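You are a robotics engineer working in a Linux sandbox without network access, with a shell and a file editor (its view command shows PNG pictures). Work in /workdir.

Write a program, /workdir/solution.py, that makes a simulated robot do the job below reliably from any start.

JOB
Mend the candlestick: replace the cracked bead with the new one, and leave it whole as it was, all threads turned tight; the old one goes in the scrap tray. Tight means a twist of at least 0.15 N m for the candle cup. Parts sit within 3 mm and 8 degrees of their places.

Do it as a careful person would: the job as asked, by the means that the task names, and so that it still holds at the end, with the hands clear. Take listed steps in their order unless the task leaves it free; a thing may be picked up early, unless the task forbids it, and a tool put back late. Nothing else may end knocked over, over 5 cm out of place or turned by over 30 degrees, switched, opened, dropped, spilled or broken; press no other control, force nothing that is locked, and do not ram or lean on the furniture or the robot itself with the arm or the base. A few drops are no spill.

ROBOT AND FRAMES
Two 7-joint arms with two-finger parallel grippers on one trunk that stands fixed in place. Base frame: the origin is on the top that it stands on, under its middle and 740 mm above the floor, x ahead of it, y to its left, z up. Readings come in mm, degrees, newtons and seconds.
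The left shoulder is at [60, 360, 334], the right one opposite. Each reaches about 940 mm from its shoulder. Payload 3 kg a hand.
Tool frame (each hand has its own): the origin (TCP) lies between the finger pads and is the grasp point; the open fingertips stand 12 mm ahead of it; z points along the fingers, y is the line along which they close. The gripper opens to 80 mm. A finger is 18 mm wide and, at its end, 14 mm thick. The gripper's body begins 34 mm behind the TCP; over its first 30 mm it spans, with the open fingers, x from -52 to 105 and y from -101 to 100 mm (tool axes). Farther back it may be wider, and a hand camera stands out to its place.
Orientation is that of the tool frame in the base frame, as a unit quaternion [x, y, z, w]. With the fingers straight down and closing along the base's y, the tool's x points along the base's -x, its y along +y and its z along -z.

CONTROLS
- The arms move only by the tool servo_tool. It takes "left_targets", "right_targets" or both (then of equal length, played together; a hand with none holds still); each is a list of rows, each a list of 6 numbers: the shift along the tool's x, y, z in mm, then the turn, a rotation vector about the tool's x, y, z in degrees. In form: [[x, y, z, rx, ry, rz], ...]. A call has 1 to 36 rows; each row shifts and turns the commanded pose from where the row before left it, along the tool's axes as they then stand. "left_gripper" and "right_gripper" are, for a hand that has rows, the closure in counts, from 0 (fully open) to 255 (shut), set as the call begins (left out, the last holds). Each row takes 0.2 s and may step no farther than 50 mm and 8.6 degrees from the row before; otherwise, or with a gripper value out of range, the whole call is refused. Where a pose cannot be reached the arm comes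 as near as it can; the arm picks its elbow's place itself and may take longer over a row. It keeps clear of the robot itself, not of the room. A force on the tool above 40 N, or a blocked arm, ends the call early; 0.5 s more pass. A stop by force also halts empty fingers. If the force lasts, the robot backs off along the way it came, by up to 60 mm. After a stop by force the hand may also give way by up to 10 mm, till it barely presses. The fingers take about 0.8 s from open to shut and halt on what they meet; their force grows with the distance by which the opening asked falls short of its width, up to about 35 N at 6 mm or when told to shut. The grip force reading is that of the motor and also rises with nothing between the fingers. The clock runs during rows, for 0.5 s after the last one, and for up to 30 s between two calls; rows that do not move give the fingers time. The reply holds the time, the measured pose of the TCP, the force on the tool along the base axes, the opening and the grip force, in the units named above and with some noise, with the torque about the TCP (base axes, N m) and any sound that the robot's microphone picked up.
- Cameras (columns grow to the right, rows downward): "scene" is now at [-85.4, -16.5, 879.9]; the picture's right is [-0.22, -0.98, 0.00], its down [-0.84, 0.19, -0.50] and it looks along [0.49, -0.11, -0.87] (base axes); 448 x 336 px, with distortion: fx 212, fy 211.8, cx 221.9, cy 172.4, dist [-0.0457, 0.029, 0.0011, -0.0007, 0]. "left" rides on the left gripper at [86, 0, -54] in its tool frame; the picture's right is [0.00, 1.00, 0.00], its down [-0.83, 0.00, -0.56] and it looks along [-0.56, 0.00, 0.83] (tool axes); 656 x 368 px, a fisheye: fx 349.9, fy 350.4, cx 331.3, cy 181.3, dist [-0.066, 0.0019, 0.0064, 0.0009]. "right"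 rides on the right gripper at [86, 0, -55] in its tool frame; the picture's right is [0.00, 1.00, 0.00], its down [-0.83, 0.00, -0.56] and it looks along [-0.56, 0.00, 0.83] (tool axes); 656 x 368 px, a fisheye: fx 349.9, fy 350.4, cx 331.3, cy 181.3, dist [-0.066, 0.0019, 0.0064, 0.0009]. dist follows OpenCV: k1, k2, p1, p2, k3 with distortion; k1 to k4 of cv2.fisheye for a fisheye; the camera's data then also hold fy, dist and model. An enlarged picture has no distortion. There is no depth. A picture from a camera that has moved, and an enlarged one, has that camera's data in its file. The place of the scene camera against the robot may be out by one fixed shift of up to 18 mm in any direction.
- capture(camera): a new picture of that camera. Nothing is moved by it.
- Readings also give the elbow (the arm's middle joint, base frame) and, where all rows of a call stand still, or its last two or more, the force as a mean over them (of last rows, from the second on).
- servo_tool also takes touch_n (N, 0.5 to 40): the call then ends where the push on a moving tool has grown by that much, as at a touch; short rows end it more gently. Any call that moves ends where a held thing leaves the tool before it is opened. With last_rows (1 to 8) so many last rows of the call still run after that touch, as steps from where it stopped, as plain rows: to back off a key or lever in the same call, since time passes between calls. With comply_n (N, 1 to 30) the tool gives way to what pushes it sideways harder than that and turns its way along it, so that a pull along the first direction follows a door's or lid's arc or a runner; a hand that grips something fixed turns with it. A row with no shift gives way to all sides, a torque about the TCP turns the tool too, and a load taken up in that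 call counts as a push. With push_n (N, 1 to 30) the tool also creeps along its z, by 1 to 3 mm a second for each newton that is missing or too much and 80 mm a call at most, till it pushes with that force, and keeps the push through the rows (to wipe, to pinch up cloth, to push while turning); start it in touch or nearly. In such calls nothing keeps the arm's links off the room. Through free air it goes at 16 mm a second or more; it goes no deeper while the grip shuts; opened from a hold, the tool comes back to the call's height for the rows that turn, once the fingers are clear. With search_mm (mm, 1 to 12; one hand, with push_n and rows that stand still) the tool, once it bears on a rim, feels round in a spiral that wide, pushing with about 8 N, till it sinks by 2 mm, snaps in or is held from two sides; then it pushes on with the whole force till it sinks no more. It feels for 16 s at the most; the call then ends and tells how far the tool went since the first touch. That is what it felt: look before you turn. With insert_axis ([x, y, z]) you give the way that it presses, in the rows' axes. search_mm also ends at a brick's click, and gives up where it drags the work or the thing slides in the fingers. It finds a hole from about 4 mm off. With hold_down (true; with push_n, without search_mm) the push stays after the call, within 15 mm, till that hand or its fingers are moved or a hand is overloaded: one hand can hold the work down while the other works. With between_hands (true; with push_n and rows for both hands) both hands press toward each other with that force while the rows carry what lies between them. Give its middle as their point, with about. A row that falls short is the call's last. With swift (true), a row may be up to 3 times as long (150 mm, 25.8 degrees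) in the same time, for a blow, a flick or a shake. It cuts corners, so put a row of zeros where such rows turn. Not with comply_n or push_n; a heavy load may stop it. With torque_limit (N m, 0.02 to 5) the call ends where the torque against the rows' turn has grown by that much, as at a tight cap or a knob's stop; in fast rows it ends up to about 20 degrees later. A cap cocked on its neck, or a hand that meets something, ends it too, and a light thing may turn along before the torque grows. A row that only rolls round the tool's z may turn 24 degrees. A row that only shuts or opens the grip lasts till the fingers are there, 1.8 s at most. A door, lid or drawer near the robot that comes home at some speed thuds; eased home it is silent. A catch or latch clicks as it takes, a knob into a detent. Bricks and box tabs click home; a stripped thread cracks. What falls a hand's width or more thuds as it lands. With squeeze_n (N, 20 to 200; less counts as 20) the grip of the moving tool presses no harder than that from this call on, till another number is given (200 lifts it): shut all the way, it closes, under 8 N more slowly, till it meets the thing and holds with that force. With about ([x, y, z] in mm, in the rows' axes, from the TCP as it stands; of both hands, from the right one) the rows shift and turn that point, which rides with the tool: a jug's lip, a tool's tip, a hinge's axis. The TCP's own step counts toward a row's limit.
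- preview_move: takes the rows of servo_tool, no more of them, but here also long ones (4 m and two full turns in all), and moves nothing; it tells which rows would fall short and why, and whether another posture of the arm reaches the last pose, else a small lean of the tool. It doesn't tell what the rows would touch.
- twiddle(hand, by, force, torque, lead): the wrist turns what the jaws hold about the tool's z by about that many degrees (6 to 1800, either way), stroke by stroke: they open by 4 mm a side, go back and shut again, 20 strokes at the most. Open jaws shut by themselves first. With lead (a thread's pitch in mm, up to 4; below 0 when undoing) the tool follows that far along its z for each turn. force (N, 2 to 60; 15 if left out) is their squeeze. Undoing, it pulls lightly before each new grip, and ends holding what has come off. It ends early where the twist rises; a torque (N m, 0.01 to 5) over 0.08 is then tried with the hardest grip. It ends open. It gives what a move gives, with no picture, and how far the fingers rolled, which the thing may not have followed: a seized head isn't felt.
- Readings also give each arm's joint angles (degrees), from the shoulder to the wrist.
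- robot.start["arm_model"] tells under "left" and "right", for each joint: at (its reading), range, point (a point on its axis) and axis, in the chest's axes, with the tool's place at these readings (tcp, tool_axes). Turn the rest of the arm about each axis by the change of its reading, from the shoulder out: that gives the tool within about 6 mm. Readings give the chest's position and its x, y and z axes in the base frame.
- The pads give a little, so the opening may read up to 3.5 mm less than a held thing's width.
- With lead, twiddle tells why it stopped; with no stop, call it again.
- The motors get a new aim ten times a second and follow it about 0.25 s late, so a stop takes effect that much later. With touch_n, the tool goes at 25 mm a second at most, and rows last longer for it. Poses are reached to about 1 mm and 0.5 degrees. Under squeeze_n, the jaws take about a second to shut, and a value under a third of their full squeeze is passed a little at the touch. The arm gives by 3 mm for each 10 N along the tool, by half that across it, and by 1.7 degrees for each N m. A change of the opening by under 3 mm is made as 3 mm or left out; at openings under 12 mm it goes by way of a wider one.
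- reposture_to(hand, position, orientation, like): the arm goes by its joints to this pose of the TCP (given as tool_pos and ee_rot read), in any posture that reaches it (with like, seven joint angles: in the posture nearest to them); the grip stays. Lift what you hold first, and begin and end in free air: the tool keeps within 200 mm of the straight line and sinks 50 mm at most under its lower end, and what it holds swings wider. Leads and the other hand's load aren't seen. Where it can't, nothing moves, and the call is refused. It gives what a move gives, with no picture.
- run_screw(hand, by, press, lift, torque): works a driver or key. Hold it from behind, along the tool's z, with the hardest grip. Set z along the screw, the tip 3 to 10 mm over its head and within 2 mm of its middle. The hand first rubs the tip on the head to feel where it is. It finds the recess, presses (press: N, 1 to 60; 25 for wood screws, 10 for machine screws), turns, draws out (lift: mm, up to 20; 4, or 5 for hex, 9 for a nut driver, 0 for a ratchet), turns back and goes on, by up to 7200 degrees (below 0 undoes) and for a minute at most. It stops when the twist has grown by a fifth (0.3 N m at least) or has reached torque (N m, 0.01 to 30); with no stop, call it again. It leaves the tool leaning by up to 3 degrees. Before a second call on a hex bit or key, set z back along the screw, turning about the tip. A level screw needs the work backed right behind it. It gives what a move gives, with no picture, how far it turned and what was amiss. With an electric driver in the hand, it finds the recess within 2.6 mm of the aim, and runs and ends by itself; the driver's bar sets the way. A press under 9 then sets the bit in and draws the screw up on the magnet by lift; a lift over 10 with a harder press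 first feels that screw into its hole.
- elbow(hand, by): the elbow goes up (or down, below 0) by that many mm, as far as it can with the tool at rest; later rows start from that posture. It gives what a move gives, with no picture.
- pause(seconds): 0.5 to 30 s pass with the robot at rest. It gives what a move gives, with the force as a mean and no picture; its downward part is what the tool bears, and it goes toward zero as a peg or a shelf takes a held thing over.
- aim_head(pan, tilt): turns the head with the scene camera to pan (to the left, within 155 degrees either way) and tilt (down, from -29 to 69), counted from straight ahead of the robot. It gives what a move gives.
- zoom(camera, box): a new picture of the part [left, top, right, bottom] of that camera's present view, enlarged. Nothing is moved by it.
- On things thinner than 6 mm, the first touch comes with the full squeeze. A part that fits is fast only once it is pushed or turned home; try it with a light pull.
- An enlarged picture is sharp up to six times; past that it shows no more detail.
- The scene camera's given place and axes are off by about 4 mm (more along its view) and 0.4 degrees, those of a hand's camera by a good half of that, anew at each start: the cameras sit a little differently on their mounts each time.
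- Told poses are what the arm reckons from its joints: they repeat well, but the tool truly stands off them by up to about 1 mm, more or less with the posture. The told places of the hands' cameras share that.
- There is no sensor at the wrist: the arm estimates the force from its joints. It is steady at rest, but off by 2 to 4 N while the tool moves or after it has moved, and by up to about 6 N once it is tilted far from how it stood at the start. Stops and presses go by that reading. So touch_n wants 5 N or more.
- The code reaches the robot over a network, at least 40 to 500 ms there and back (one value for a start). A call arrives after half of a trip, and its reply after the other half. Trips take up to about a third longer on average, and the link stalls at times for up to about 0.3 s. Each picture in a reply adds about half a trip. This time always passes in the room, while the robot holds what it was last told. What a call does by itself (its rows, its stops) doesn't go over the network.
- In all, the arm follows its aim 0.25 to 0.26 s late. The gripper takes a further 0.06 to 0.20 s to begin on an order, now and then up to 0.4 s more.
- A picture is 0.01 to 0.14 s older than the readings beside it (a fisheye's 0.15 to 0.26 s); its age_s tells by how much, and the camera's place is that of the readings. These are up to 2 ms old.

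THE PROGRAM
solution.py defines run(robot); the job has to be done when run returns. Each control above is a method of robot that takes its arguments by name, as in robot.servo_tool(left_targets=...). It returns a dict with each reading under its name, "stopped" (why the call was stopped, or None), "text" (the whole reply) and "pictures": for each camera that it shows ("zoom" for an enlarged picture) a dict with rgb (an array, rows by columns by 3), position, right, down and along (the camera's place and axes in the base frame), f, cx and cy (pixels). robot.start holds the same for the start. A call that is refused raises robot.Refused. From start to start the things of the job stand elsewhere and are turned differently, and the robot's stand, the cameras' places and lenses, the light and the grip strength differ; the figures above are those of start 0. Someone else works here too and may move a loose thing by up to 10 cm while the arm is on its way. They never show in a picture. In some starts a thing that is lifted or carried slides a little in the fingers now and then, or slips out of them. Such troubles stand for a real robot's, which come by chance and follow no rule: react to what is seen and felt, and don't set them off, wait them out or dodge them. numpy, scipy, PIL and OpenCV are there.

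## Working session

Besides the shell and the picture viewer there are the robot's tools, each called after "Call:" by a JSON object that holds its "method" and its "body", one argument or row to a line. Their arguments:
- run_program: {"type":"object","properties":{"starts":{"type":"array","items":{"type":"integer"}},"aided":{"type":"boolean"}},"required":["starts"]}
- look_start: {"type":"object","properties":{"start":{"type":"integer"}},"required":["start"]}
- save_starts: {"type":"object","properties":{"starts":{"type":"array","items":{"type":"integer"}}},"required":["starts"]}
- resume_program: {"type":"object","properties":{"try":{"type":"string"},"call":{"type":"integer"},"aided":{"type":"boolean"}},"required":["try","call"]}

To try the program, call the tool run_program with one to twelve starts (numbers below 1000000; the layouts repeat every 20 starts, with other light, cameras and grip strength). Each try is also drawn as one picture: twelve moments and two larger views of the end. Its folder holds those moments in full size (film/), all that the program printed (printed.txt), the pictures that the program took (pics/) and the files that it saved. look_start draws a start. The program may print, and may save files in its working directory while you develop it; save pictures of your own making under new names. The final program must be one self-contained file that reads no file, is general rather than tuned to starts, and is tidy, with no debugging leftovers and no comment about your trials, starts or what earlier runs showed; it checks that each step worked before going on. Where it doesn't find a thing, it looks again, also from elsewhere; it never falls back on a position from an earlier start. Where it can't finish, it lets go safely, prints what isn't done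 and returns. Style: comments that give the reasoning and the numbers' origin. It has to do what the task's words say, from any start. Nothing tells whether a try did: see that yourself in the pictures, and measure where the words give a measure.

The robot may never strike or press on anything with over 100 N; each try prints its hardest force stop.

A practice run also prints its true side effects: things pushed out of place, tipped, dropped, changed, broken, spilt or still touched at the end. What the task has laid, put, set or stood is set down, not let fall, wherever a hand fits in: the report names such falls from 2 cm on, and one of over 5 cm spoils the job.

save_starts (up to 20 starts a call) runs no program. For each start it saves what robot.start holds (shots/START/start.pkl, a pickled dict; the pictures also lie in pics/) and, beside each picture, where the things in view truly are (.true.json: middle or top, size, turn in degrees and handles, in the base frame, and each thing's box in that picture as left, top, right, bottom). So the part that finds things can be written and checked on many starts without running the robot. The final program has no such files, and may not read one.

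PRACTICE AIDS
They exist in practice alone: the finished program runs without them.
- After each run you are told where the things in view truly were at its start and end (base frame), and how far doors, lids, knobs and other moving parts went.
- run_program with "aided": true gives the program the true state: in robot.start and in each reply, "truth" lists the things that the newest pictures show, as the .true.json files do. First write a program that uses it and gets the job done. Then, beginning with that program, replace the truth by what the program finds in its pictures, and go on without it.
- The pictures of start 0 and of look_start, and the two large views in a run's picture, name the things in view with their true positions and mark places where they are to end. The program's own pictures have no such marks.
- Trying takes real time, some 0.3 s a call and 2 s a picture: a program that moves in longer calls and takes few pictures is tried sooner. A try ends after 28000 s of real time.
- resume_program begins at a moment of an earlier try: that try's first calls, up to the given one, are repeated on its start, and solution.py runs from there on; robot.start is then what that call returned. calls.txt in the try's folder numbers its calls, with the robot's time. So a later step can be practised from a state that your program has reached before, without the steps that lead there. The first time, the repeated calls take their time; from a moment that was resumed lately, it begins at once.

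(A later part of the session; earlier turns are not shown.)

```bash
cd /workdir; ls; ls runs | tail -20; wc -l dev/*.py solution.py
```

```text
dev
dev_v1
dev_v2
dev_v3
dev_v4
pics
runs
shots
solution.py
start0
019_start104
019_start105
019_start106
019_start107
019_start108
019_start109
019_start110
019_start111
020_start104
020_start105
020_start106
020_start112
020_start40
020_start50
021_start100
021_start102
021_start103
021_start107
021_start109
021_start50
    56 dev/base.py
    27 dev/cam.py
    33 dev/corner.py
    39 dev/debug.py
    86 dev/e1.py
    68 dev/e2.py
    25 dev/e3.py
    22 dev/e4.py
    22 dev/e5.py
    45 dev/e6.py
    24 dev/e7.py
    30 dev/e8.py
     4 dev/ed.py
    18 dev/fk.py
    21 dev/gold_set.py
    23 dev/lib.py
    23 dev/old.py
   268 dev/p1_vision.py
   147 dev/p2_find.py
   172 dev/p3_arm.py
   287 dev/p4_job.py
   471 dev/p5_steps.py
    20 dev/peek.py
    18 dev/sheet.py
    33 dev/stage.py
    26 dev/t1.py
    49 dev/t2.py
    10 dev/t3.py
    14 dev/t4.py
    20 dev/t5.py
    26 dev/t6.py
    20 dev/t7.py
    20 dev/t8.py
    12 dev/t9.py
    16 dev/t_a.py
    25 dev/t_b.py
    33 dev/t_c.py
    15 dev/t_d.py
    20 dev/t_e.py
    10 dev/t_f.py
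     7 dev/t_g.py
     9 dev/t_h.py
    14 dev/t_i.py
    18 dev/t_j.py
    15 dev/t_k.py
    21 dev/t_l.py
    12 dev/t_wall.py
    48 dev/x1.py
    49 dev/x2.py
  1417 solution.py
  3908 total
```

```bash
cd /workdir; cat dev/p1_vision.py
```

```text
"""Mends the candlestick with the left arm.

The cup is unscrewed, cup and yellow bead are set aside, the cracked bead is set into the
scrap tray, and the new bead, the yellow bead and the cup go back on the rod. Each step is
chosen from where the parts were last seen, so a part that slips or is moved is simply
looked for and fetched again. Units are mm, degrees, N and N m, in the robot's base frame.
"""
from collections import namedtuple
from contextlib import suppress

import cv2
import numpy as np
from scipy.optimize import least_squares
from scipy.spatial.transform import Rotation

UP = np.array([0.0, 0.0, 1.0])


def unit(v):
    v = np.asarray(v, float)
    return v / np.linalg.norm(v, axis=-1, keepdims=True)


def turn(rotvec_degrees):
    return Rotation.from_rotvec(rotvec_degrees, degrees=True).as_matrix()


def angle(a, b):
    return np.degrees(np.arccos(np.clip(unit(a) @ unit(b), -1, 1)))


def flat(offset):
    return np.linalg.norm(np.asarray(offset)[..., :2], axis=-1)


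def frame_about(axis):
    """Some right-handed frame whose z is the given axis."""
    x = unit(np.cross(axis, [0, 1, 0] if abs(axis[1]) < 0.9 else [1, 0, 0]))
    return np.column_stack([x, np.cross(axis, x), axis])


def oval(radius, pole, half_height):
    """Profile of an ellipsoid that is cut flat at both ends."""
    lat = np.linspace(-1, 1, 17) * np.arcsin(half_height / pole)
    return list(zip(radius * np.cos(lat), pole * np.sin(lat)))


class Part:
    """A turned part: its colour class, its profile as (radius, height) from below, the height
    of its middle on the whole candlestick, and how far beyond the TCP that lies in the grip."""

    def __init__(self, name, colour, profile, seat=0.0, ahead=0.0):
        self.name, self.colour, self.seat, self.ahead = name, colour, seat, ahead
        self.profile = np.array(profile, float)
        self.radius, self.half = self.profile.max(axis=0)

    def lift(self, axis):
        """How high the middle is over what the part rests on."""
        return np.max(self.profile @ [flat(axis), -axis[2]])

    def rings(self, centre, axis):
        phi = np.radians(np.arange(0, 360, 10))
        circle = np.stack([np.cos(phi), np.sin(phi), 0 * phi], 1)
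        local = self.profile[:, :1, None] * circle + self.profile[:, 1:, None] * UP
        return centre + local @ frame_about(axis).T

    def limb(self, eye):
        """Points and outward normals of the outline seen from eye, all in the part's frame."""
        corner = np.vstack([[0, self.profile[0, 1]], self.profile, [0, self.profile[-1, 1]]])
        side = np.diff(corner, axis=0)
        normal = unit(side[:, ::-1] * [1, -1])
        rho, bearing = np.hypot(eye[0], eye[1]) + 1e-6, np.arctan2(eye[1], eye[0])
        # A face is turned to the eye where slope * cos(phi) > level.
        slope = normal[:, 0] * rho
        level = (normal * corner[:-1]).sum(1) - normal[:, 1] * eye[2]
        points, normals = [], []

        def spun(rz, phi):
            return np.stack(np.broadcast_arrays(rz[..., 0] * np.cos(phi + bearing),
                                                rz[..., 0] * np.sin(phi + bearing), rz[..., 1]), -1)

        for i in range(1, len(side)):
            if abs(level[i]) < abs(slope[i]):  # the two straight flanks of a cone or cylinder
                count = int(np.linalg.norm(side[i])) + 1
                along = corner[i] + side[i] * (np.arange(count)[:, None] + 0.5) / count
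                for phi in np.array([-1, 1]) * np.arccos(level[i] / slope[i]):
                    points.append(spun(along, phi))
                    normals.append(np.tile(spun(normal[i], phi), (count, 1)))
            if side[i - 1, 0] * side[i, 1] > side[i - 1, 1] * side[i, 0]:  # arcs of a convex edge
                phi = np.linspace(-np.pi, np.pi, int(5 * corner[i, 0]) + 8, endpoint=False)
                before, after = (slope[k] * np.cos(phi) - level[k] for k in (i - 1, i))
                on = before * after < 0
                mix = np.abs(after[on, None]) * normal[i - 1] + np.abs(before[on, None]) * normal[i]
                points.append(spun(corner[i], phi[on]))
                normals.append(spun(unit(mix), phi[on]))
        return np.vstack(points), np.vstack(normals)


# Profiles as the outlines measure in the hand camera. Heights count from the middle of a
# part, those of the foot from the table. The fingertips stand 12 mm beyond the TCP: so gripped,
# they end 2 mm over the cup's flange and 3 mm over the table beside the yellow bead.
FOOT = Part("foot", "gold", [(42, 0), (42, 3.8), (14, 12), (11, 24)])
CRACKED = Part("cracked bead", "red", oval(18.8, 17.7, 16), 90.0, 6.0)
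NEW = Part("new bead", "red", oval(18.8, 17.7, 16), 90.0, 6.0)
YELLOW = Part("yellow bead", "gold", [(7.5, -12), (16.9, -0.9), (16.9, 0.9), (7.5, 12)], 118.0, 3.0)
CUP = Part("cup", "gold", [(11.6, -19), (11.6, -7), (20.9, -4), (20.9, -2), (13.2, -2), (13.2, 19)], 149.0, 12.0)
MOUTH = Part("cup's mouth", "dark", [(11, 18.9), (11, 19)])
TEAL_HEIGHT = 41.0  # the lowest bead, the only thing of its colour, marks the candlestick from afar
ROD_TOP = 139.0
TRAY = (130.0, 110.0, 22.0)  # length, width and height of either tray
TRAY_FLOOR = 4.0


def camera_axes(picture):
    return np.column_stack([picture[k] for k in ("right", "down", "along")])


class View:
    """A picture, its camera model and its colour maps."""

    def __init__(self, picture, wood=None, mount=np.zeros(6)):
        self.picture = picture
        self.remount(mount)
        self.rgb = cv2.GaussianBlur(picture["rgb"].astype(np.float32), (0, 0), 0.8)
        self.size = self.rgb.shape[:2]
        self.wood = self.table_colour() if wood is None else wood
        # Colours are taken against the table top, which removes the camera's cast; the
        # added 10 keeps the grain of dark pixels from reading as colour.
        log = np.log(self.rgb + 10) - np.log(self.wood + 10)
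        self.warm, self.golden = log[..., 0] - log[..., 1], log[..., 1] - log[..., 2]
        self.masks = {"red": (self.warm > 0.4) & (self.golden < 0.25),
                      "teal": self.warm < -0.5,
                      "gold": self.golden > 0.35,
                      "dark": self.rgb[..., 1] < 170}

    def remount(self, mount):
        """Corrects the told camera pose by a shift (mm) and a turn (degrees) in its own axes."""
        told = camera_axes(self.picture)
        self.eye = self.picture["position"] + told @ mount[:3]
        self.axes = told @ turn(mount[3:])

    def table_colour(self):
        x, y = np.meshgrid(np.arange(120, 420, 6), np.arange(-300, 300, 6))
        uv = self.project(np.stack([x, y, 0 * x], -1).reshape(-1, 3))
        u, v = uv[self.shows(uv)].astype(int).T
        return np.median(self.rgb[v, u], axis=0)

    def distort(self, local):
        pic = self.picture
        x, y, z = np.moveaxis(local, -1, 0)
        if pic.get("model") == "fisheye":
            r = np.hypot(x, y) + 1e-9
            t = np.minimum(np.arctan2(r, z), 1.6)
            scale = t * np.polyval([*pic["dist"][::-1], 1], t * t) / r
            x, y = x * scale, y * scale
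        else:
            x, y = x / z, y / z
            if "dist" in pic:
                k1, k2, p1, p2, k3 = pic["dist"]
                r2 = x * x + y * y
                scale = np.polyval([k3, k2, k1, 1], r2)
                x, y = (x * scale + 2 * p1 * x * y + p2 * (r2 + 2 * x * x),
                        y * scale + 2 * p2 * x * y + p1 * (r2 + 2 * y * y))
        return np.stack([pic["cx"] + pic["f"] * x, pic["cy"] + pic.get("fy", pic["f"]) * y], -1)

    def project(self, points):
        return self.distort((np.asarray(points, float) - self.eye) @ self.axes)

    def shows(self, uv, border=2):
        return ((uv >= border) & (uv < np.array(self.size[::-1]) - 1 - border)).all(-1)

    def on_level(self, uv, z):
        """Where the ray through a pixel meets the level z."""
        fit = least_squares(lambda xy: self.distort(np.array([*xy, 1.0])) - uv, [0.0, 0.0])
        ray = self.axes @ [*fit.x, 1.0]
        return self.eye + ray * (z - self.eye[2]) / min(ray[2], -1e-3)

    def sample(self, image, uv):
        uv = uv.astype(np.float32)
        return cv2.remap(image.astype(np.float32), uv[..., 0], uv[..., 1], cv2.INTER_LINEAR,
                         borderMode=cv2.BORDER_REPLICATE)

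    def silhouette(self, part, centre, axis=UP):
        rings = np.round(16 * self.project(part.rings(centre, axis))).astype(np.int32)
        mask = np.zeros(self.size, np.uint8)
        for low, high in zip(rings, rings[1:]):
            cv2.fillConvexPoly(mask, cv2.convexHull(np.vstack([low, high])), 1, shift=4)
        return mask > 0

    def edges(self, part, centre, axis, reach):
        """The edges of a part. Toward the lamp, the table and the rim of an upright cup glare
        alike, and what stands out instead is the cup's dark mouth."""
        shapes = (CUP, MOUTH) if part is CUP and axis[2] > 0.95 else (part,)
        return max((self.outline(shape, centre, axis, reach) for shape in shapes), key=lambda match: match[3])

    def outline(self, part, centre, axis, reach):
        """Looks up to reach mm across the expected outline for the edge of the part's colour.

        Returns the outline points that have such an edge (part's frame), the edge pixels,
        their normals and the share of the outline in view that they make up.
        """
        frame = frame_about(axis)
        local, outward = part.limb((self.eye - centre) @ frame)
        points = centre + local @ frame.T
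        uv = self.project(points)
        normal = self.project(points + outward @ frame.T) - uv
        scale = np.median(np.linalg.norm(normal, axis=1))
        normal = unit(normal)
        outer = self.sample(self.silhouette(part, centre, axis), (uv + 2.5 * normal)[None])[0] < 0.5
        keep = outer & self.shows(uv, 4)
        local, uv, normal = local[keep], uv[keep], normal[keep]
        if len(uv) == 0:
            return local, uv, normal, 0.0
        steps = np.arange(-int(2 * reach * scale) - 7, int(2 * reach * scale) + 8) / 2
        line = uv[:, None] + steps[:, None] * normal[:, None]
        # The edge is placed on a difference of channels, which is nil on wood in light and
        # shade alike and, being linear, falls fastest on the true outline despite blur.
        rgb = self.sample(self.rgb, line)
        level = rgb / self.wood @ {"red": (1, -1, 0), "gold": (0, 1, -1), "dark": (0, -1, 0)}[part.colour]
        member = self.sample(self.masks[part.colour], line) > 0.5
        if part.colour == "gold":  # brass may glare white, over 205 where the wood has 100 to 200
            background, peak = rgb[:, -1:, 1], rgb[..., 1].max(1, keepdims=True)
            glare = np.clip((rgb[..., 1] - background) / (peak - background + 1), 0, 1)
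            glare *= peak > np.maximum(205, background + 20)
            level, member = level + (0.6 - level) * glare, member | (glare > 0.5)
        fall = level[:, 3:-5] - level[:, 5:-3]
        steps = steps[4:-4]
        score = fall * (member[:, :-8] & ~member[:, 8:]) / (1 + (steps / steps[-1]) ** 2)
        best = np.clip(score.argmax(1), 2, len(steps) - 3)
        rows = np.arange(len(uv))
        found = score[rows, best] > 0.01
        near = best[:, None] + np.arange(-2, 3)
        weight = np.maximum(fall[rows[:, None], near], 1e-6) ** 3
        shift = (weight * steps[near]).sum(1) / weight.sum(1)
        return local[found], (uv + shift[:, None] * normal)[found], normal[found], found.mean()


def fit_outlines(scene, spread, reaches=(8, 4, 2, 1)):
    """Fits parameters, starting from nought, so that outlines lie on their edges.

    scene(x) lists (view, part, centre, axis); spread is how far each parameter may be off.
    Returns the parameters and, for each entry, the share of its outline that matched.
    """
    x = np.zeros(len(spread))
    for reach in reaches:
        matches = [view.edges(part, centre, axis, reach) for view, part, centre, axis in scene(x)]
        frames = [frame_about(axis) for *_, axis in scene(x)]

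        def misses(x):
            out = []
            for (view, _, centre, axis), frame, (local, uv, normal, _) in zip(scene(x), frames, matches):
                frame = turn(np.degrees(np.cross(frame[:, 2], axis))) @ frame
                out.append(((view.project(centre + local @ frame.T) - uv) * normal).sum(1))
            return out

        def cost(x):
            miss = np.concatenate(misses(x))
            # Cauchy's loss: cracks, highlights and things in front give stray edges.
            width = 0.6 * reach
            return np.append(np.sign(miss) * width * np.sqrt(np.log1p((miss / width) ** 2)), 2 * x / spread)

        x = least_squares(cost, x, x_scale=spread, max_nfev=15).x
    shares = []
    for (view, _, centre, _), match, miss in zip(scene(x), matches, misses(x)):
        # An edge matches within 1.2 pixels or, close up, within the 0.6 mm to which the profiles are true.
        slack = max(1.2, 0.6 * view.picture["f"] / np.linalg.norm(centre - view.eye))
        shares.append(match[3] * np.mean(np.abs(miss) < slack) if len(miss) else 0.0)
    return x, shares
```

```bash
cd /workdir; cat dev/p2_find.py
```

```text
def blobs(view, mask, z, least, most):
    """Patches of mask on the table whose size, at height z, is that of a disc of a radius
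    between least and most. Returns (place, patch) for each, the largest first."""
    count, labels, stats, middles = cv2.connectedComponentsWithStats(mask.astype(np.uint8))
    found = []
    for i in sorted(range(1, count), key=lambda i: -stats[i, cv2.CC_STAT_AREA])[:12]:
        place = view.on_level(middles[i], z)
        radius = np.sqrt(stats[i, cv2.CC_STAT_AREA] / np.pi) * np.linalg.norm(place - view.eye) / view.picture["f"]
        if least < radius < most and -50 < place[0] < 620 and -560 < place[1] < 480:
            found.append((place, labels == i))
    return found


def level_map(view, z, step, box=(60, 640, -560, 480)):
    """The picture redrawn as a map of the level z: the points, their pixels, which are in view."""
    x, y = np.meshgrid(np.arange(box[0], box[1], step), np.arange(box[2], box[3], step), indexing="ij")
    points = np.stack([x, y, 0 * x + z], -1).astype(float)
    uv = view.project(points)
    return points, uv, view.shows(uv)


def table_edge(view):
    """The x of the table's front edge: beyond it lies the floor, which is redder by about 0.1."""
    points, uv, _ = level_map(view, 0, 4, (340, 680, -300, 300))
    floor = np.median(view.sample(view.warm, uv), axis=1) > 0.045
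    return points[np.argmin(np.cumsum(floor - 0.5)), 0, 0]


def find_tray(view, dark, near=None, hidden=None):
    """The dark (scrap) or white (spares) tray, as (middle, yaw), or None.

    Both are greyer than the wood. A rectangle of their size, with a band of table around
    it, is slid and turned over a map of the level of half their height.
    """
    step = 4
    points, uv, seen = level_map(view, TRAY[2] / 2, step)
    light = view.rgb.sum(-1)
    light /= np.median(light[np.abs(view.warm) + np.abs(view.golden) < 0.12])
    grey = (view.warm + view.golden < -0.13) & (view.warm > -0.4)
    vote = 2 * view.sample(grey & (light < 1.05 if dark else light > 1.05), uv) - 1
    if hidden is not None:
        seen &= view.sample(hidden, uv) < 0.5
    vote *= seen
    x, y = np.meshgrid(*[np.arange(-108, 109, step)] * 2, indexing="ij")
    best = (0.0, None)
    for yaw in range(0, 180, 6):
        c, s = np.cos(np.radians(yaw)), np.sin(np.radians(yaw))
        out = np.maximum(np.abs(c * x + s * y) - TRAY[0] / 2, np.abs(c * y - s * x) - TRAY[1] / 2)
        inside, band = out < 0, (out >= 0) & (out < 20)
        kernel = (inside / inside.sum() - band / band.sum()).astype(np.float32) / 2
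        score = cv2.filter2D(vote, -1, kernel, borderType=cv2.BORDER_CONSTANT)
        if near is not None:
            score *= flat(points - near) < 170
        at = np.unravel_index(score.argmax(), score.shape)
        if score[at] > best[0]:
            best = (score[at], (points[at] * [1, 1, 0], yaw))
    return best[1] if best[0] > 0.5 else None


def tray_gap(tray, points):
    """Level distance from a tray's rim, below nought inside."""
    local = np.abs((points - tray[0]) @ turn(tray[1] * UP))
    return np.maximum(local[..., 0] - TRAY[0] / 2, local[..., 1] - TRAY[1] / 2)


def find_bore(view, part, centre):
    """The way that a bead's bore faces: where a dark disc lies in a lighter ring on the bead.

    Returns the axis, on the camera's side, and the contrast (log of the ratio of light).
    """
    u, v = np.meshgrid(*[np.arange(-80, 81, 1.5)] * 2)
    swing = np.stack([u, v, 0 * u], -1)[np.hypot(u, v) <= 80]
    frames = frame_about(unit(view.eye - centre)) @ turn(swing)
    phi = np.radians(np.arange(0, 360, 30))
    rings = np.vstack([np.stack([r * np.cos(phi), r * np.sin(phi), 0 * phi + part.half], 1)
                       for r in (1.5, 3.2, 5.2, 6.5)])
    uv = view.project(centre + np.einsum("nij,kj->nki", frames, rings))
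    light = np.log(view.sample(view.rgb[..., 0], uv) + 10)
    own = view.sample(view.masks[part.colour], uv[:, 24:]).mean(1)
    contrast = (light[:, 24:].mean(1) - light[:, :24].mean(1)) * own * view.shows(uv).all(1)
    return frames[contrast.argmax(), :, 2], contrast.max()


def loose_parts(view, hidden):
    """What lies about in a view, outside the hidden pixels, as (the parts it may be, place, patch)."""
    found = []
    for colour in ("red", "gold"):
        mask = cv2.morphologyEx((view.masks[colour] & ~hidden).astype(np.uint8), cv2.MORPH_CLOSE, np.ones((3, 3)))
        for place, patch in blobs(view, mask, 17, 9, 27):
            if patch[[0, -1]].any() or patch[:, [0, -1]].any():  # cut off by the picture's border
                continue
            whole = np.zeros(view.size, np.uint8)
            cv2.drawContours(whole, cv2.findContours(patch.astype(np.uint8), cv2.RETR_EXTERNAL,
                                                     cv2.CHAIN_APPROX_SIMPLE)[0], -1, 1, cv2.FILLED)
            if colour == "gold":  # under the lamp, brass looks like yellow paint: only the shape tells
                parts = (CUP, YELLOW)
            else:  # the cracks show bare wood on about a tenth of the bead
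                cv2.fillConvexPoly(whole, cv2.convexHull(cv2.findNonZero(whole)), 1)
                inner = cv2.erode(whole, np.ones((5, 5))) > 0
                bare = (view.warm < 0.35) & (view.golden > -0.02) & inner
                parts = (CRACKED if bare.sum() > 0.025 * inner.sum() else NEW,)
            found.append((parts, place, whole > 0))
    return found


def measure(views, part, middle, axis, spread, lean=0.0, reaches=(10, 5, 2, 1)):
    """Refines a part's middle and axis. The columns of spread say which way and how far (mm) the
    middle may be off, lean (radians) the axis. Returns both and the share matched in the last view."""
    frame = frame_about(axis)

    def pose(x):
        return middle + spread @ x[:3], unit(frame @ [*(lean * x[3:]), 1])

    x, shares = fit_outlines(lambda x: [(view, part, *pose(x)) for view in views], np.ones(5), reaches)
    return *pose(x), shares[-1]


def rest_pose(part, sights, floor):
    """How a part lies on a level floor, from (view, patch) pairs: its middle, its axis and the
    share of its outline that bears this out."""
    def middle_of(view, mask, z):
        return view.on_level(np.argwhere(mask).mean(0)[::-1], z)

    def laid(view, patch, axis):
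        """The middle that lays the outline over the patch, and how well the two then overlap."""
        z = floor + part.lift(axis)
        middle = middle_of(view, patch, z)
        middle = 2 * middle - middle_of(view, view.silhouette(part, middle, axis), z)
        shape = view.silhouette(part, middle, axis)
        return middle, (shape & patch).sum() / (shape | patch).sum()

    def fitted(axis):
        lean = 0.15 if part.colour == "gold" and flat(axis) > 0.1 else 0.0
        middle, _ = laid(*sights[-1], axis)
        return measure([view for view, _ in sights], part, middle, axis, np.diag([10, 10, 0.3]), lean, (5, 2, 1))

    if part is CUP:  # it rests on its collar, on its mouth, or on its flange and either end
        axes = [UP, -UP] + [max((turn(way * UP) @ turn([0, tilt, 0]) @ UP for way in range(0, 360, 15)),
                                key=lambda axis: sum(laid(*sight, axis)[1] for sight in sights)) for tilt in (58, 110)]
    else:  # a bead's outline says little of its axis, its bore does
        axis, _ = max((find_bore(view, part, middle_of(view, patch, floor + part.half + 1)) for view, patch in sights),
                      key=lambda bore: bore[1])
        axes = [UP if angle(axis, UP) < 18 else axis]  # a bead that leans by under 29 degrees rocks back onto its end
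    # Where outlines fit alike, as from straight above, the part is taken to stand as it was set down.
    return max(map(fitted, axes), key=lambda pose: pose[2] + 0.05 * (pose[1][2] > 0.99))
```

```bash
cd /workdir; cat dev/p3_arm.py
```

```text
STILL = [0.0] * 6
PALM = 34.0  # the gripper's body begins this far behind the TCP
GIVE = 0.35  # arm and pads give by this many mm for each newton along the tool


class Setback(Exception):
    """A step went wrong, but may be tried again."""


class Unfinished(Exception):
    """The job cannot be finished."""


def facing(yaw, tilt=0.0):
    """Fingers down and closing level; a tilt below nought lifts the camera's side."""
    return turn(yaw * UP) @ turn([0, -tilt, 0]) @ np.diag([-1.0, 1.0, -1.0])


def yaw_of(rotation):
    return np.degrees(np.arctan2(-rotation[0, 1], rotation[1, 1]))


def rotvec(rotation):
    return Rotation.from_matrix(rotation).as_rotvec(degrees=True)


def at_height(point, z):
    return np.append(point[:2], z)


def hand_points(opening):
    """Points on the fingers, body, camera and wrist in the tool frame, for clearance checks. The
    fingertips' way inward counts too, or a tray's wall could be gripped along with a part."""
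    def box(xs, ys, zs):
        return np.array([[x, y, z] for x in xs for y in ys for z in zs], float)

    tips, roots = np.linspace(12, opening / 2 + 14, 7), opening / 2 + np.array([14, 28])
    return np.vstack([box((-9, 0, 9), [*tips, *-tips], (12, -8)), box((-10, 10), [*roots, *-roots], (-22,)),
                      box((-32, 0, 32), np.linspace(-101, 101, 13), (-PALM, -65, -100)),
                      box((-52,), (-22, 0, 22), (-54, -95)), box((60, 85, 105), (-16, 16), (-38, -70)),
                      box((-50, 0, 50), (-50, 0, 50), (-110, -160))])


def roll_rows(degrees, pace=23.5):
    """Rows about the tool's own axis; above nought is clockwise from above."""
    count = int(abs(degrees) / pace) + 1
    return [[0, 0, 0, 0, 0, degrees / count]] * count


class Arm:
    """One arm: its readings and its moves."""

    def __init__(self, robot, side):
        self.robot, self.side = robot, side
        self.reading = dict(robot.start, stopped=None)
        self.shoulder = np.add(robot.start["chest position"], robot.start["arm_model"][side]["point"][0])

    def call(self, name, **given):
        reply = getattr(self.robot, name)(**given)
        self.reading.update(reply)
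        return reply

    def read(self, name):
        return np.array(self.reading[f"{self.side}_{name}"], float)

    @property
    def position(self):
        return self.read("tool_pos")

    @property
    def rotation(self):
        return Rotation.from_quat(self.read("ee_rot")).as_matrix()

    @property
    def width(self):
        return float(self.read("gripper_width"))

    def bearing(self, point):
        return np.degrees(np.arctan2(point[1] - self.shoulder[1], point[0] - self.shoulder[0]))

    def outward(self, point):
        return unit(at_height(point - self.shoulder, 0))

    def lean(self, point, rotation):
        """About how far a pose pushes the elbow back past the shoulder. The upper arm is 327 mm long,
        the forearm 393; the wrist is 207 behind the TCP and 88 off the tool's axis, toward the elbow."""
        elbow = (self.shoulder + 327 * UP - point) @ rotation
        return 393 - np.hypot(elbow[2] + 207, flat(elbow) - 88)

    def heading(self, point=None, rotation=None):
        """The tool's yaw against the line from the shoulder, now or at a pose. It is about the
        last joint's angle, so it is wrapped opposite the middle of that joint's range."""
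        if point is None:
            point, rotation = self.position, self.rotation
        return (yaw_of(rotation) - self.bearing(point) + 225) % 360 - 225

    def play(self, rows, opening=None, **options):
        """Runs rows, 36 to a call. Returns why they were cut short, or None."""
        if opening is not None:
            options[f"{self.side}_gripper"] = int(np.clip(round(255 * (1 - opening / 80)), 0, 255))
        rows = np.asarray(rows, float).tolist()
        for first in range(0, len(rows), 36):
            reply = self.call("servo_tool", **{f"{self.side}_targets": rows[first:first + 36]}, **options)
            if reply["stopped"]:
                return reply["stopped"]
        return None

    def rows_through(self, stops, pace, swing=8):
        """Rows along straight lines. Yaw and lean change apart, so that what is held stays
        upright and the last joint never has to pass its stop."""
        point, rotation, rows = self.position, self.rotation, []
        for goal, aim in stops:
            yaws = [self.bearing(p) + self.heading(p, r) for p, r in ((point, rotation), (goal, aim))]
            lean = turn(-yaws[0] * UP) @ rotation
            change = rotvec(lean.T @ turn(-yaws[1] * UP) @ aim)
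            degrees = np.hypot(yaws[1] - yaws[0], np.linalg.norm(change))
            count = int(max(np.linalg.norm(goal - point) / pace, degrees / swing)) + 1
            step = (goal - point) / count
            for share in np.arange(1, count + 1) / count:
                then = turn((yaws[0] + share * (yaws[1] - yaws[0])) * UP) @ lean @ turn(share * change)
                rows.append([*(step @ rotation), *rotvec(rotation.T @ then)])
                rotation = then
            point = goal
        return rows

    def can_reach(self, stops):
        rows = np.array(self.rows_through(stops, 90, 24)).tolist()
        return "fall short" not in self.robot.preview_move(**{f"{self.side}_targets": rows})["text"]

    def move(self, *stops, pace=40, **options):
        """Moves through (point, rotation) stops at pace mm a row. The still row at the end
        lets the arm, which follows 0.25 s late, come to rest before it is read."""
        return self.play(self.rows_through(stops, pace) + [STILL], **options)

    def settle(self, point, rotation):
        """Takes out the millimetre or so by which a move misses."""
        for _ in range(3):
            if np.linalg.norm(point - self.position) < 0.45 and np.linalg.norm(rotvec(self.rotation.T @ rotation)) < 0.3:
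                break
            self.move((point, rotation), pace=10)

    def roll_to(self, heading, **options):
        return self.play(roll_rows(self.heading() - heading) + [STILL], **options)

    def grip(self, opening):
        return self.play([STILL], opening=opening)

    def press_row(self, newtons):
        """The row that leans on what the tool touches by so much more, through the arm's give. Under the
        load the arm also sags outward by a fifth as much, which is made up for lest it drag the foot along."""
        shift = GIVE * newtons * (-self.outward(self.position) / 5 - UP)
        return np.append(shift @ self.rotation, [0, 0, 0])

    def press(self, newtons):
        return self.play([self.press_row(newtons)])

    def raise_elbow(self):
        """The elbow swings aside for a cramped pose and stays there, where it may meet the room."""
        if abs(((self.read("elbow") - self.shoulder) @ turn(self.bearing(self.position) * UP))[1]) > 90:
            self.call("elbow", hand=self.side, by=200)

    def fold(self, angles):
        """Goes from the starting posture to the one with these joint angles."""
        model, chest = self.robot.start["arm_model"][self.side], self.robot.start["chest position"]
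        point, rotation = self.position - chest, self.rotation
        for pivot, axis, now, then in reversed(list(zip(model["point"], model["axis"], model["at"], angles))):
            swing = turn(np.multiply(axis, then - now))
            point, rotation = pivot + swing @ (point - pivot), swing @ rotation
        self.call("reposture_to", hand=self.side, position=(point + chest).tolist(),
                  orientation=Rotation.from_matrix(rotation).as_quat().tolist(), like=list(angles))
```

```bash
cd /workdir; cat dev/p4_job.py
```

```text
TRAVEL = 195.0  # TCP height at which the fingers pass over the cup, and a held cup over the rod
LOOKOUT = (260.0, -34.0)  # TCP height and tilt at which the hand camera sees 350 by 850 mm straight below it
TILTS = (-45.0, 15.0)  # between these, neither the gripper's body nor its camera meets the table
HEADINGS = range(-180, 91, 15)  # they keep the last joint 29 degrees inside its stops
LEAN = 25.0  # the wall on the left may be 170 mm from the shoulder, and the elbow is 120 mm thick that way
OPEN = 48.0  # 3 mm a side clear of the cup's flange, and no wider, since there is little room in a tray

Held = namedtuple("Held", "part middle axis")  # middle and axis in the tool frame


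class OutOfReach(Setback):
    """No way to hold the hand gets it to a place."""


def plumb_tilt(axis):
    """The tilt of the hand that stands an axis of the tool frame most nearly upright."""
    return -np.degrees(np.arctan2(axis[0], -axis[2]))


class Bench:
    """What is known of the table, with the ways to look at it and to move over it."""

    def __init__(self, robot):
        self.robot, self.arm = robot, Arm(robot, "left")
        self.edge = self.stick = self.scrap = self.spares = None
        self.stack = [CRACKED, YELLOW, CUP]  # the parts on the rod that have to do with the job
        self.loose = {}  # where each part that lies about was last seen
        self.held = None
        self.wood = None
        self.mount = np.zeros(6)  # how the hand camera is off its told pose
        self.off_centre = 0.0  # where along the tool's y the pads meet
        self.shunned = []  # headings with which the present step has failed
        picture = robot.start["pictures"]["left"]
        axes = camera_axes(picture)
        self.tool_in_camera = ((self.arm.position - picture["position"]) @ axes, axes.T @ self.arm.rotation)

    # Moving

    def checked(self, stopped):
        """After a move: is the part still in the fingers, and did the hand run free?"""
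        if self.held and not self.gripping():
            raise Setback(f"the {self.held.part.name} slipped from the fingers")
        if stopped:
            raise Setback(stopped)

    def gripping(self):
        """The parts are 23 to 42 mm across wherever they are gripped, the rod is 6."""
        return 15 < self.arm.width < 46 and "left the tool" not in (self.arm.reading["stopped"] or "")

    def route(self, point, rotation):
        """The stops on the way to a pose: up, over everything and down, unless it is next door."""
        here, now = self.arm.position, self.arm.rotation
        stops = [(point, rotation)]
        if flat(point - here) > 12 or np.linalg.norm(rotvec(now.T @ rotation)) > 10:
            if point[2] < TRAVEL - 3:
                stops.insert(0, (at_height(point, TRAVEL), rotation))
            if here[2] < TRAVEL - 3:
                stops.insert(0, (at_height(here, TRAVEL), now))
        return stops

    def travel(self, point, rotation, **options):
        self.checked(self.arm.move(*self.route(point, rotation), pace=28 if self.held else 40, **options))
        if np.linalg.norm(point - self.arm.position) > 6:
            raise Setback("the arm fell short")

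    def reach(self, point, rotation):
        """The last of the way down round a part: slowly, and no further if a finger lands on something."""
        self.checked(self.arm.move((point, rotation), pace=5, touch_n=10))

    def rise(self, height=TRAVEL, pace=30):
        if self.arm.position[2] < height - 3:
            self.checked(self.arm.move((at_height(self.arm.position, height), self.arm.rotation), pace=pace))

    def clearance(self, point, rotation, but):
        """The least gap between the open hand and what stands on the table."""
        points = point + hand_points(OPEN) @ rotation.T
        posts = [(place, 22, 42) for part, place in self.loose.items() if part is not but]  # place, radius, top
        if but is not FOOT and self.stick is not None:
            posts += [(self.stick, 22, 175), (self.stick, 42, 12)]
        gaps = [np.maximum(flat(points - place) - radius, points[:, 2] - top) for place, radius, top in posts]
        gaps += [np.maximum(np.abs(tray_gap(tray, points) + 2) - 3, points[:, 2] - TRAY[2])
                 for tray in (self.scrap, self.spares) if tray]
        return np.min(gaps, initial=np.inf)

    def plan(self, middle, ahead=0.0, tilts=(0,), but=None, cost=lambda rotation: 0):
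        """The tool's rotation for having middle ahead of the TCP. Room for the elbow and the hand counts
        most, up to 12 mm, then the caller's cost and the order of the tilts, then an easy posture."""
        options = []
        for rank, tilt in enumerate(tilts):
            for heading in HEADINGS:
                rotation = facing(self.arm.bearing(middle) + heading, tilt)
                point = middle - ahead * rotation[:, 2]
                gap = self.clearance(point, rotation, but)
                lean = self.arm.lean(at_height(point, max(point[2], TRAVEL)), rotation)
                score = 4 * min(gap, 12) - 300 * (gap < 1) - 0.5 * max(lean, 0) - 200 * (lean > LEAN) - cost(rotation) - 5 * rank
                # The wrist, 214 mm behind the TCP, can be 260 to 800 mm from its shoulder; near either end it is awkward.
                awkward = abs(flat(point - 214 * rotation[:, 2] - self.arm.shoulder) - 530) - 180
                score -= 0.2 * max(awkward, 0) + 0.04 * abs(heading - self.arm.heading())
                score -= sum(8 * (abs(heading - h) < 40) for h in self.shunned)
                if awkward < 90 and lean < 2 * LEAN:
                    options.append((score, point, rotation))
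        for score, point, rotation in sorted(options, key=lambda option: -option[0]):
            # A closer look will still shift the place, so the arm must reach a little round it too.
            around = [(point + [x, y, 0], rotation) for x, y in ((10, 10), (10, -10), (-10, -10), (-10, 10))]
            if self.arm.can_reach(self.route(point, rotation) + around):
                log("plan", middle, score, self.arm.heading(middle, rotation), plumb_tilt(UP @ rotation), self.arm.read("joint angles"))
                return rotation
        raise OutOfReach("a place is out of the arm's reach")

    def tcp_for(self, middle, rotation, ahead):
        """Where to grip a part. Fingertips that shut while they bear on the table would jam."""
        point = middle - rotation @ [0, self.off_centre, ahead]
        return at_height(point, max(point[2], self.floor(middle) + 2.5 - min(hand_points(OPEN) @ rotation[2])))

    def free_spot(self):
        """A place on the table to set a part down, with room for the hand and in easy reach."""
        x, y = np.meshgrid(np.arange(150, self.edge - 60, 10), np.arange(-300, 280, 10))
        spots = np.stack([x, y, 0 * x], -1).reshape(-1, 3).astype(float)
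        reach = flat(spots - self.arm.shoulder)
        # The hand is 100 mm wide to either side; the mast and the other shoulder are 60 and 150 in radius.
        room = [flat(spots - self.stick) - 135, reach - 385, 680 - reach, flat(spots) - 200,
                flat(spots - self.arm.shoulder * [1, -1, 1]) - 280, self.edge - 110 - spots[:, 0]]
        room += [tray_gap(tray, spots) - 55 for tray in (self.scrap, self.spares) if tray]
        room += [flat(spots - place) - 95 for place in self.loose.values()]
        score = np.minimum(room, 0).sum(0) - 0.03 * flat(spots - self.stick) + 0.04 * np.minimum(self.edge - spots[:, 0], 200)
        return spots[score.argmax()]

    # Looking

    def look(self):
        view = View(self.arm.call("capture", camera="left")["pictures"]["left"], self.wood, self.mount)
        self.wood = view.wood
        return view

    def survey(self):
        """A first, rough plan of the table from the head; what it misses the hand looks for later."""
        whole = View(self.arm.call("capture", camera="scene")["pictures"]["scene"])
        self.edge = table_edge(whole)
        uv = whole.project([[x, y, 0] for x in (60, 560) for y in (-520, 400)])
        box = np.clip([*uv.min(0), *uv.max(0)], 0, np.tile(whole.size[::-1], 2))
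        # Enlarged, since a bead is only eight pixels wide in the plain picture.
        view = View(self.arm.call("zoom", camera="scene", box=box.round().tolist())["pictures"]["zoom"], whole.wood)
        self.scrap, self.spares = find_tray(view, True), find_tray(view, False)
        for place, _ in blobs(view, view.masks["teal"], TEAL_HEIGHT, 6, 25)[:1]:
            self.stick = at_height(place, 0)
            for bead, _ in blobs(view, view.masks["red"], 20, 12, 26):
                if flat(bead - self.stick) > 60:
                    self.loose.setdefault(NEW, bead)
        log("survey", self.edge, self.stick, self.scrap, self.spares, self.loose.get(NEW))

    def search(self, what, near, detect, yaw=None):
        """Looks till detect(view) finds something: over the place where it was last seen, then from
        higher up, then all over the table, each time both ways round. Returns the view and the find."""
        places = np.array([(200, -60, 0), (400, -200, 0), (400, 150, 0)], float)
        posts = [(place, *LOOKOUT, way) for way in (0, 90) for place in places]
        if near is not None:
            posts = [(near, *LOOKOUT, yaw), (near, *LOOKOUT, self.arm.bearing(near))] + posts
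            if near is self.stick or self.arm.lean(at_height(near, TRAVEL), facing(0)) < LEAN:
                posts.insert(0, (near, TRAVEL, 0, yaw))
        for place, height, tilt, way in posts:
            def askew(rotation):
                return 0 if way is None else 30 * abs(np.sin(np.radians(yaw_of(rotation) - way)))

            # Near the shoulder the lookout stays 330 mm away from it, to keep the elbow off the wall.
            point = at_height(place, height) + self.arm.outward(place) * max(330 - flat(place - self.arm.shoulder), 0)
            try:
                rotation = self.plan(point, tilts=(tilt,), cost=askew)
            except OutOfReach:
                continue
            self.travel(point, rotation)
            self.arm.raise_elbow()
            view = self.look()
            found = detect(view)
            if found:
                return view, found
            log("not seen", what, point)
        raise Unfinished(f"the {what} was not found")

    def see_stick(self, view):
        """Measures where the foot stands; returns whether it was seen."""
        guesses = [] if self.stick is None else [(self.stick, (4, 2, 1))]
        guesses += [(at_height(place, 0), (20, 10, 4, 2, 1))
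                    for place, _ in blobs(view, view.masks["teal"], TEAL_HEIGHT, 6, 28)]
        for guess, reaches in guesses:
            if view.shows(view.project(guess), 25):
                place, _, share = measure([view], FOOT, guess, UP, np.diag([30, 30, 0]), reaches=reaches)
                if share > 0.4:
                    self.stick = place
                    return True
        return False

    def watch_stick(self):
        """A view that bears out that the candlestick stands about where it stood."""
        view, before = self.look(), self.stick
        if not self.see_stick(view) or flat(self.stick - before) > 12:
            raise Setback("the candlestick is not where it stood")
        return view

    def hover(self):
        """Brings the hand over the candlestick, wherever that now stands. Returns the view from there."""
        for _ in range(4):
            view, _ = self.search("candlestick", self.stick, self.see_stick)
            if np.linalg.norm(at_height(self.stick, TRAVEL) - self.arm.position) < 10:
                return view
        raise Setback("the hand does not get over the candlestick")

    def on_rod(self, view, part, height):
        """The height of a part's middle on the rod, or None if it isn't within 5 mm of the given one."""
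        play = 0.15 if part is CUP else 0.6  # a bead's bore is 2 mm wider than the rod
        middle, _, share = measure([view], part, at_height(self.stick, height), UP, np.diag([play, play, 3]), reaches=(5, 2, 1))
        log("on_rod", part.name, middle - self.stick, share)
        return middle[2] if share > 0.35 else None

    def check_rod(self, part, height):
        """The same from over the candlestick. Before a part counts as gone, it is looked for the other way round."""
        found = self.on_rod(self.hover(), part, height)
        if found is None:
            self.checked(self.arm.roll_to(self.arm.heading() + (135 if self.arm.heading() < -45 else -135)))
            found = self.on_rod(self.watch_stick(), part, height)
        return found

    def see_held(self, view):
        """Measures anew how the held part sits in the fingers."""
        part, middle, axis = self.held
        axes = camera_axes(view.picture)
        point, rotation = view.picture["position"] + axes @ self.tool_in_camera[0], axes @ self.tool_in_camera[1]
        guess = ([view], part, point + rotation @ middle, rotation @ axis)
        # From one view, the distance shows only in the size, and shade makes that seem smaller. So
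        # the part is taken to sit as it was gripped, unless a pose within the pads' 9 mm fits clearly better.
        firm = measure(*guess, rotation @ np.diag([0.05, 1, 2]), reaches=(1.5, 1))
        slid = measure(*guess, rotation @ np.diag([6, 1, 6]), 0.15 if part.colour == "gold" else 0.0)
        middle, axis, share = slid if slid[2] > firm[2] + 0.1 and np.linalg.norm(slid[0] - firm[0]) < 9 else firm
        log("held", part.name, *[[(m - point) @ rotation, np.degrees((a @ rotation)[:2]), s] for m, a, s in (firm, slid)])
        if share < 0.3:
            raise Setback(f"the {part.name} is not to be seen in the fingers")
        self.held = Held(part, (middle - point) @ rotation, axis @ rotation)
        if part is CUP and self.sits_well(*self.held):
            self.off_centre = self.held.middle[1]

    def sits_well(self, part, middle, axis):
        """Whether a part so held can go on the rod. The cup turns about the tool's axis, so it must
        not lean; for a bead the hand can."""
        return np.linalg.norm(middle - [0, 0, part.ahead]) < 7 and angle(axis, -UP) < (4 if part is CUP else 20)

    def tray_under(self, place):
        return next((tray for tray in (self.scrap, self.spares) if tray and tray_gap(tray, place) < 0), None)

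    def floor(self, place):
        return TRAY_FLOOR if self.tray_under(place) else 0.0

    def sight(self, view, part):
        """A loose part's patch in a view and its pose from that alone, or None."""
        self.see_stick(view)
        hidden = np.any([view.silhouette(piece, at_height(self.stick, piece.seat)) for piece in (FOOT, *self.stack)], axis=0)
        found = loose_parts(view, cv2.dilate(np.uint8(hidden), np.ones((7, 7))) > 0)
        for parts, place, patch in sorted(found, key=lambda find: flat(find[1] - self.arm.position)):
            if part not in parts or place[0] > self.edge + 20:
                continue
            # A tray that the part is in or beside may have been moved as well.
            if self.scrap and tray_gap(self.scrap, place) < 70:
                self.scrap = find_tray(view, True, self.scrap[0]) or self.scrap
            if self.spares and tray_gap(self.spares, place) < 70:
                self.spares = find_tray(view, False, self.spares[0]) or self.spares
            poses = {rival: rest_pose(rival, [(view, patch)], self.floor(place)) for rival in parts if rival not in self.stack}
            log("sight", part.name, *poses[part], [pose[2] for pose in poses.values()])
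            if poses[part][2] >= max(0.45, *(pose[2] for pose in poses.values())):
                return patch, poses[part]
        return None

    def locate(self, part):
        """Finds a loose part. Returns its middle, its axis and the last view of it."""
        def find(yaw=None):
            view, (patch, pose) = self.search(part.name, self.loose.get(part), lambda view: self.sight(view, part), yaw)
            self.loose[part] = pose[0]
            return (view, patch), pose

        sight, pose = find()
        if pose[1][2] < 0.99 or flat(pose[0] - self.arm.position) > 100:
            # One view leaves open whether a part leans toward the camera or away: look from the side too.
            first, (sight, pose) = sight, find(yaw_of(self.arm.rotation) + 90)
            both = rest_pose(part, [first, sight], self.floor(pose[0]))
            log("both", both)
            if both[2] > pose[2] - 0.1:  # else it has moved in between
                pose = both
        return pose[0], pose[1], sight[0]
```

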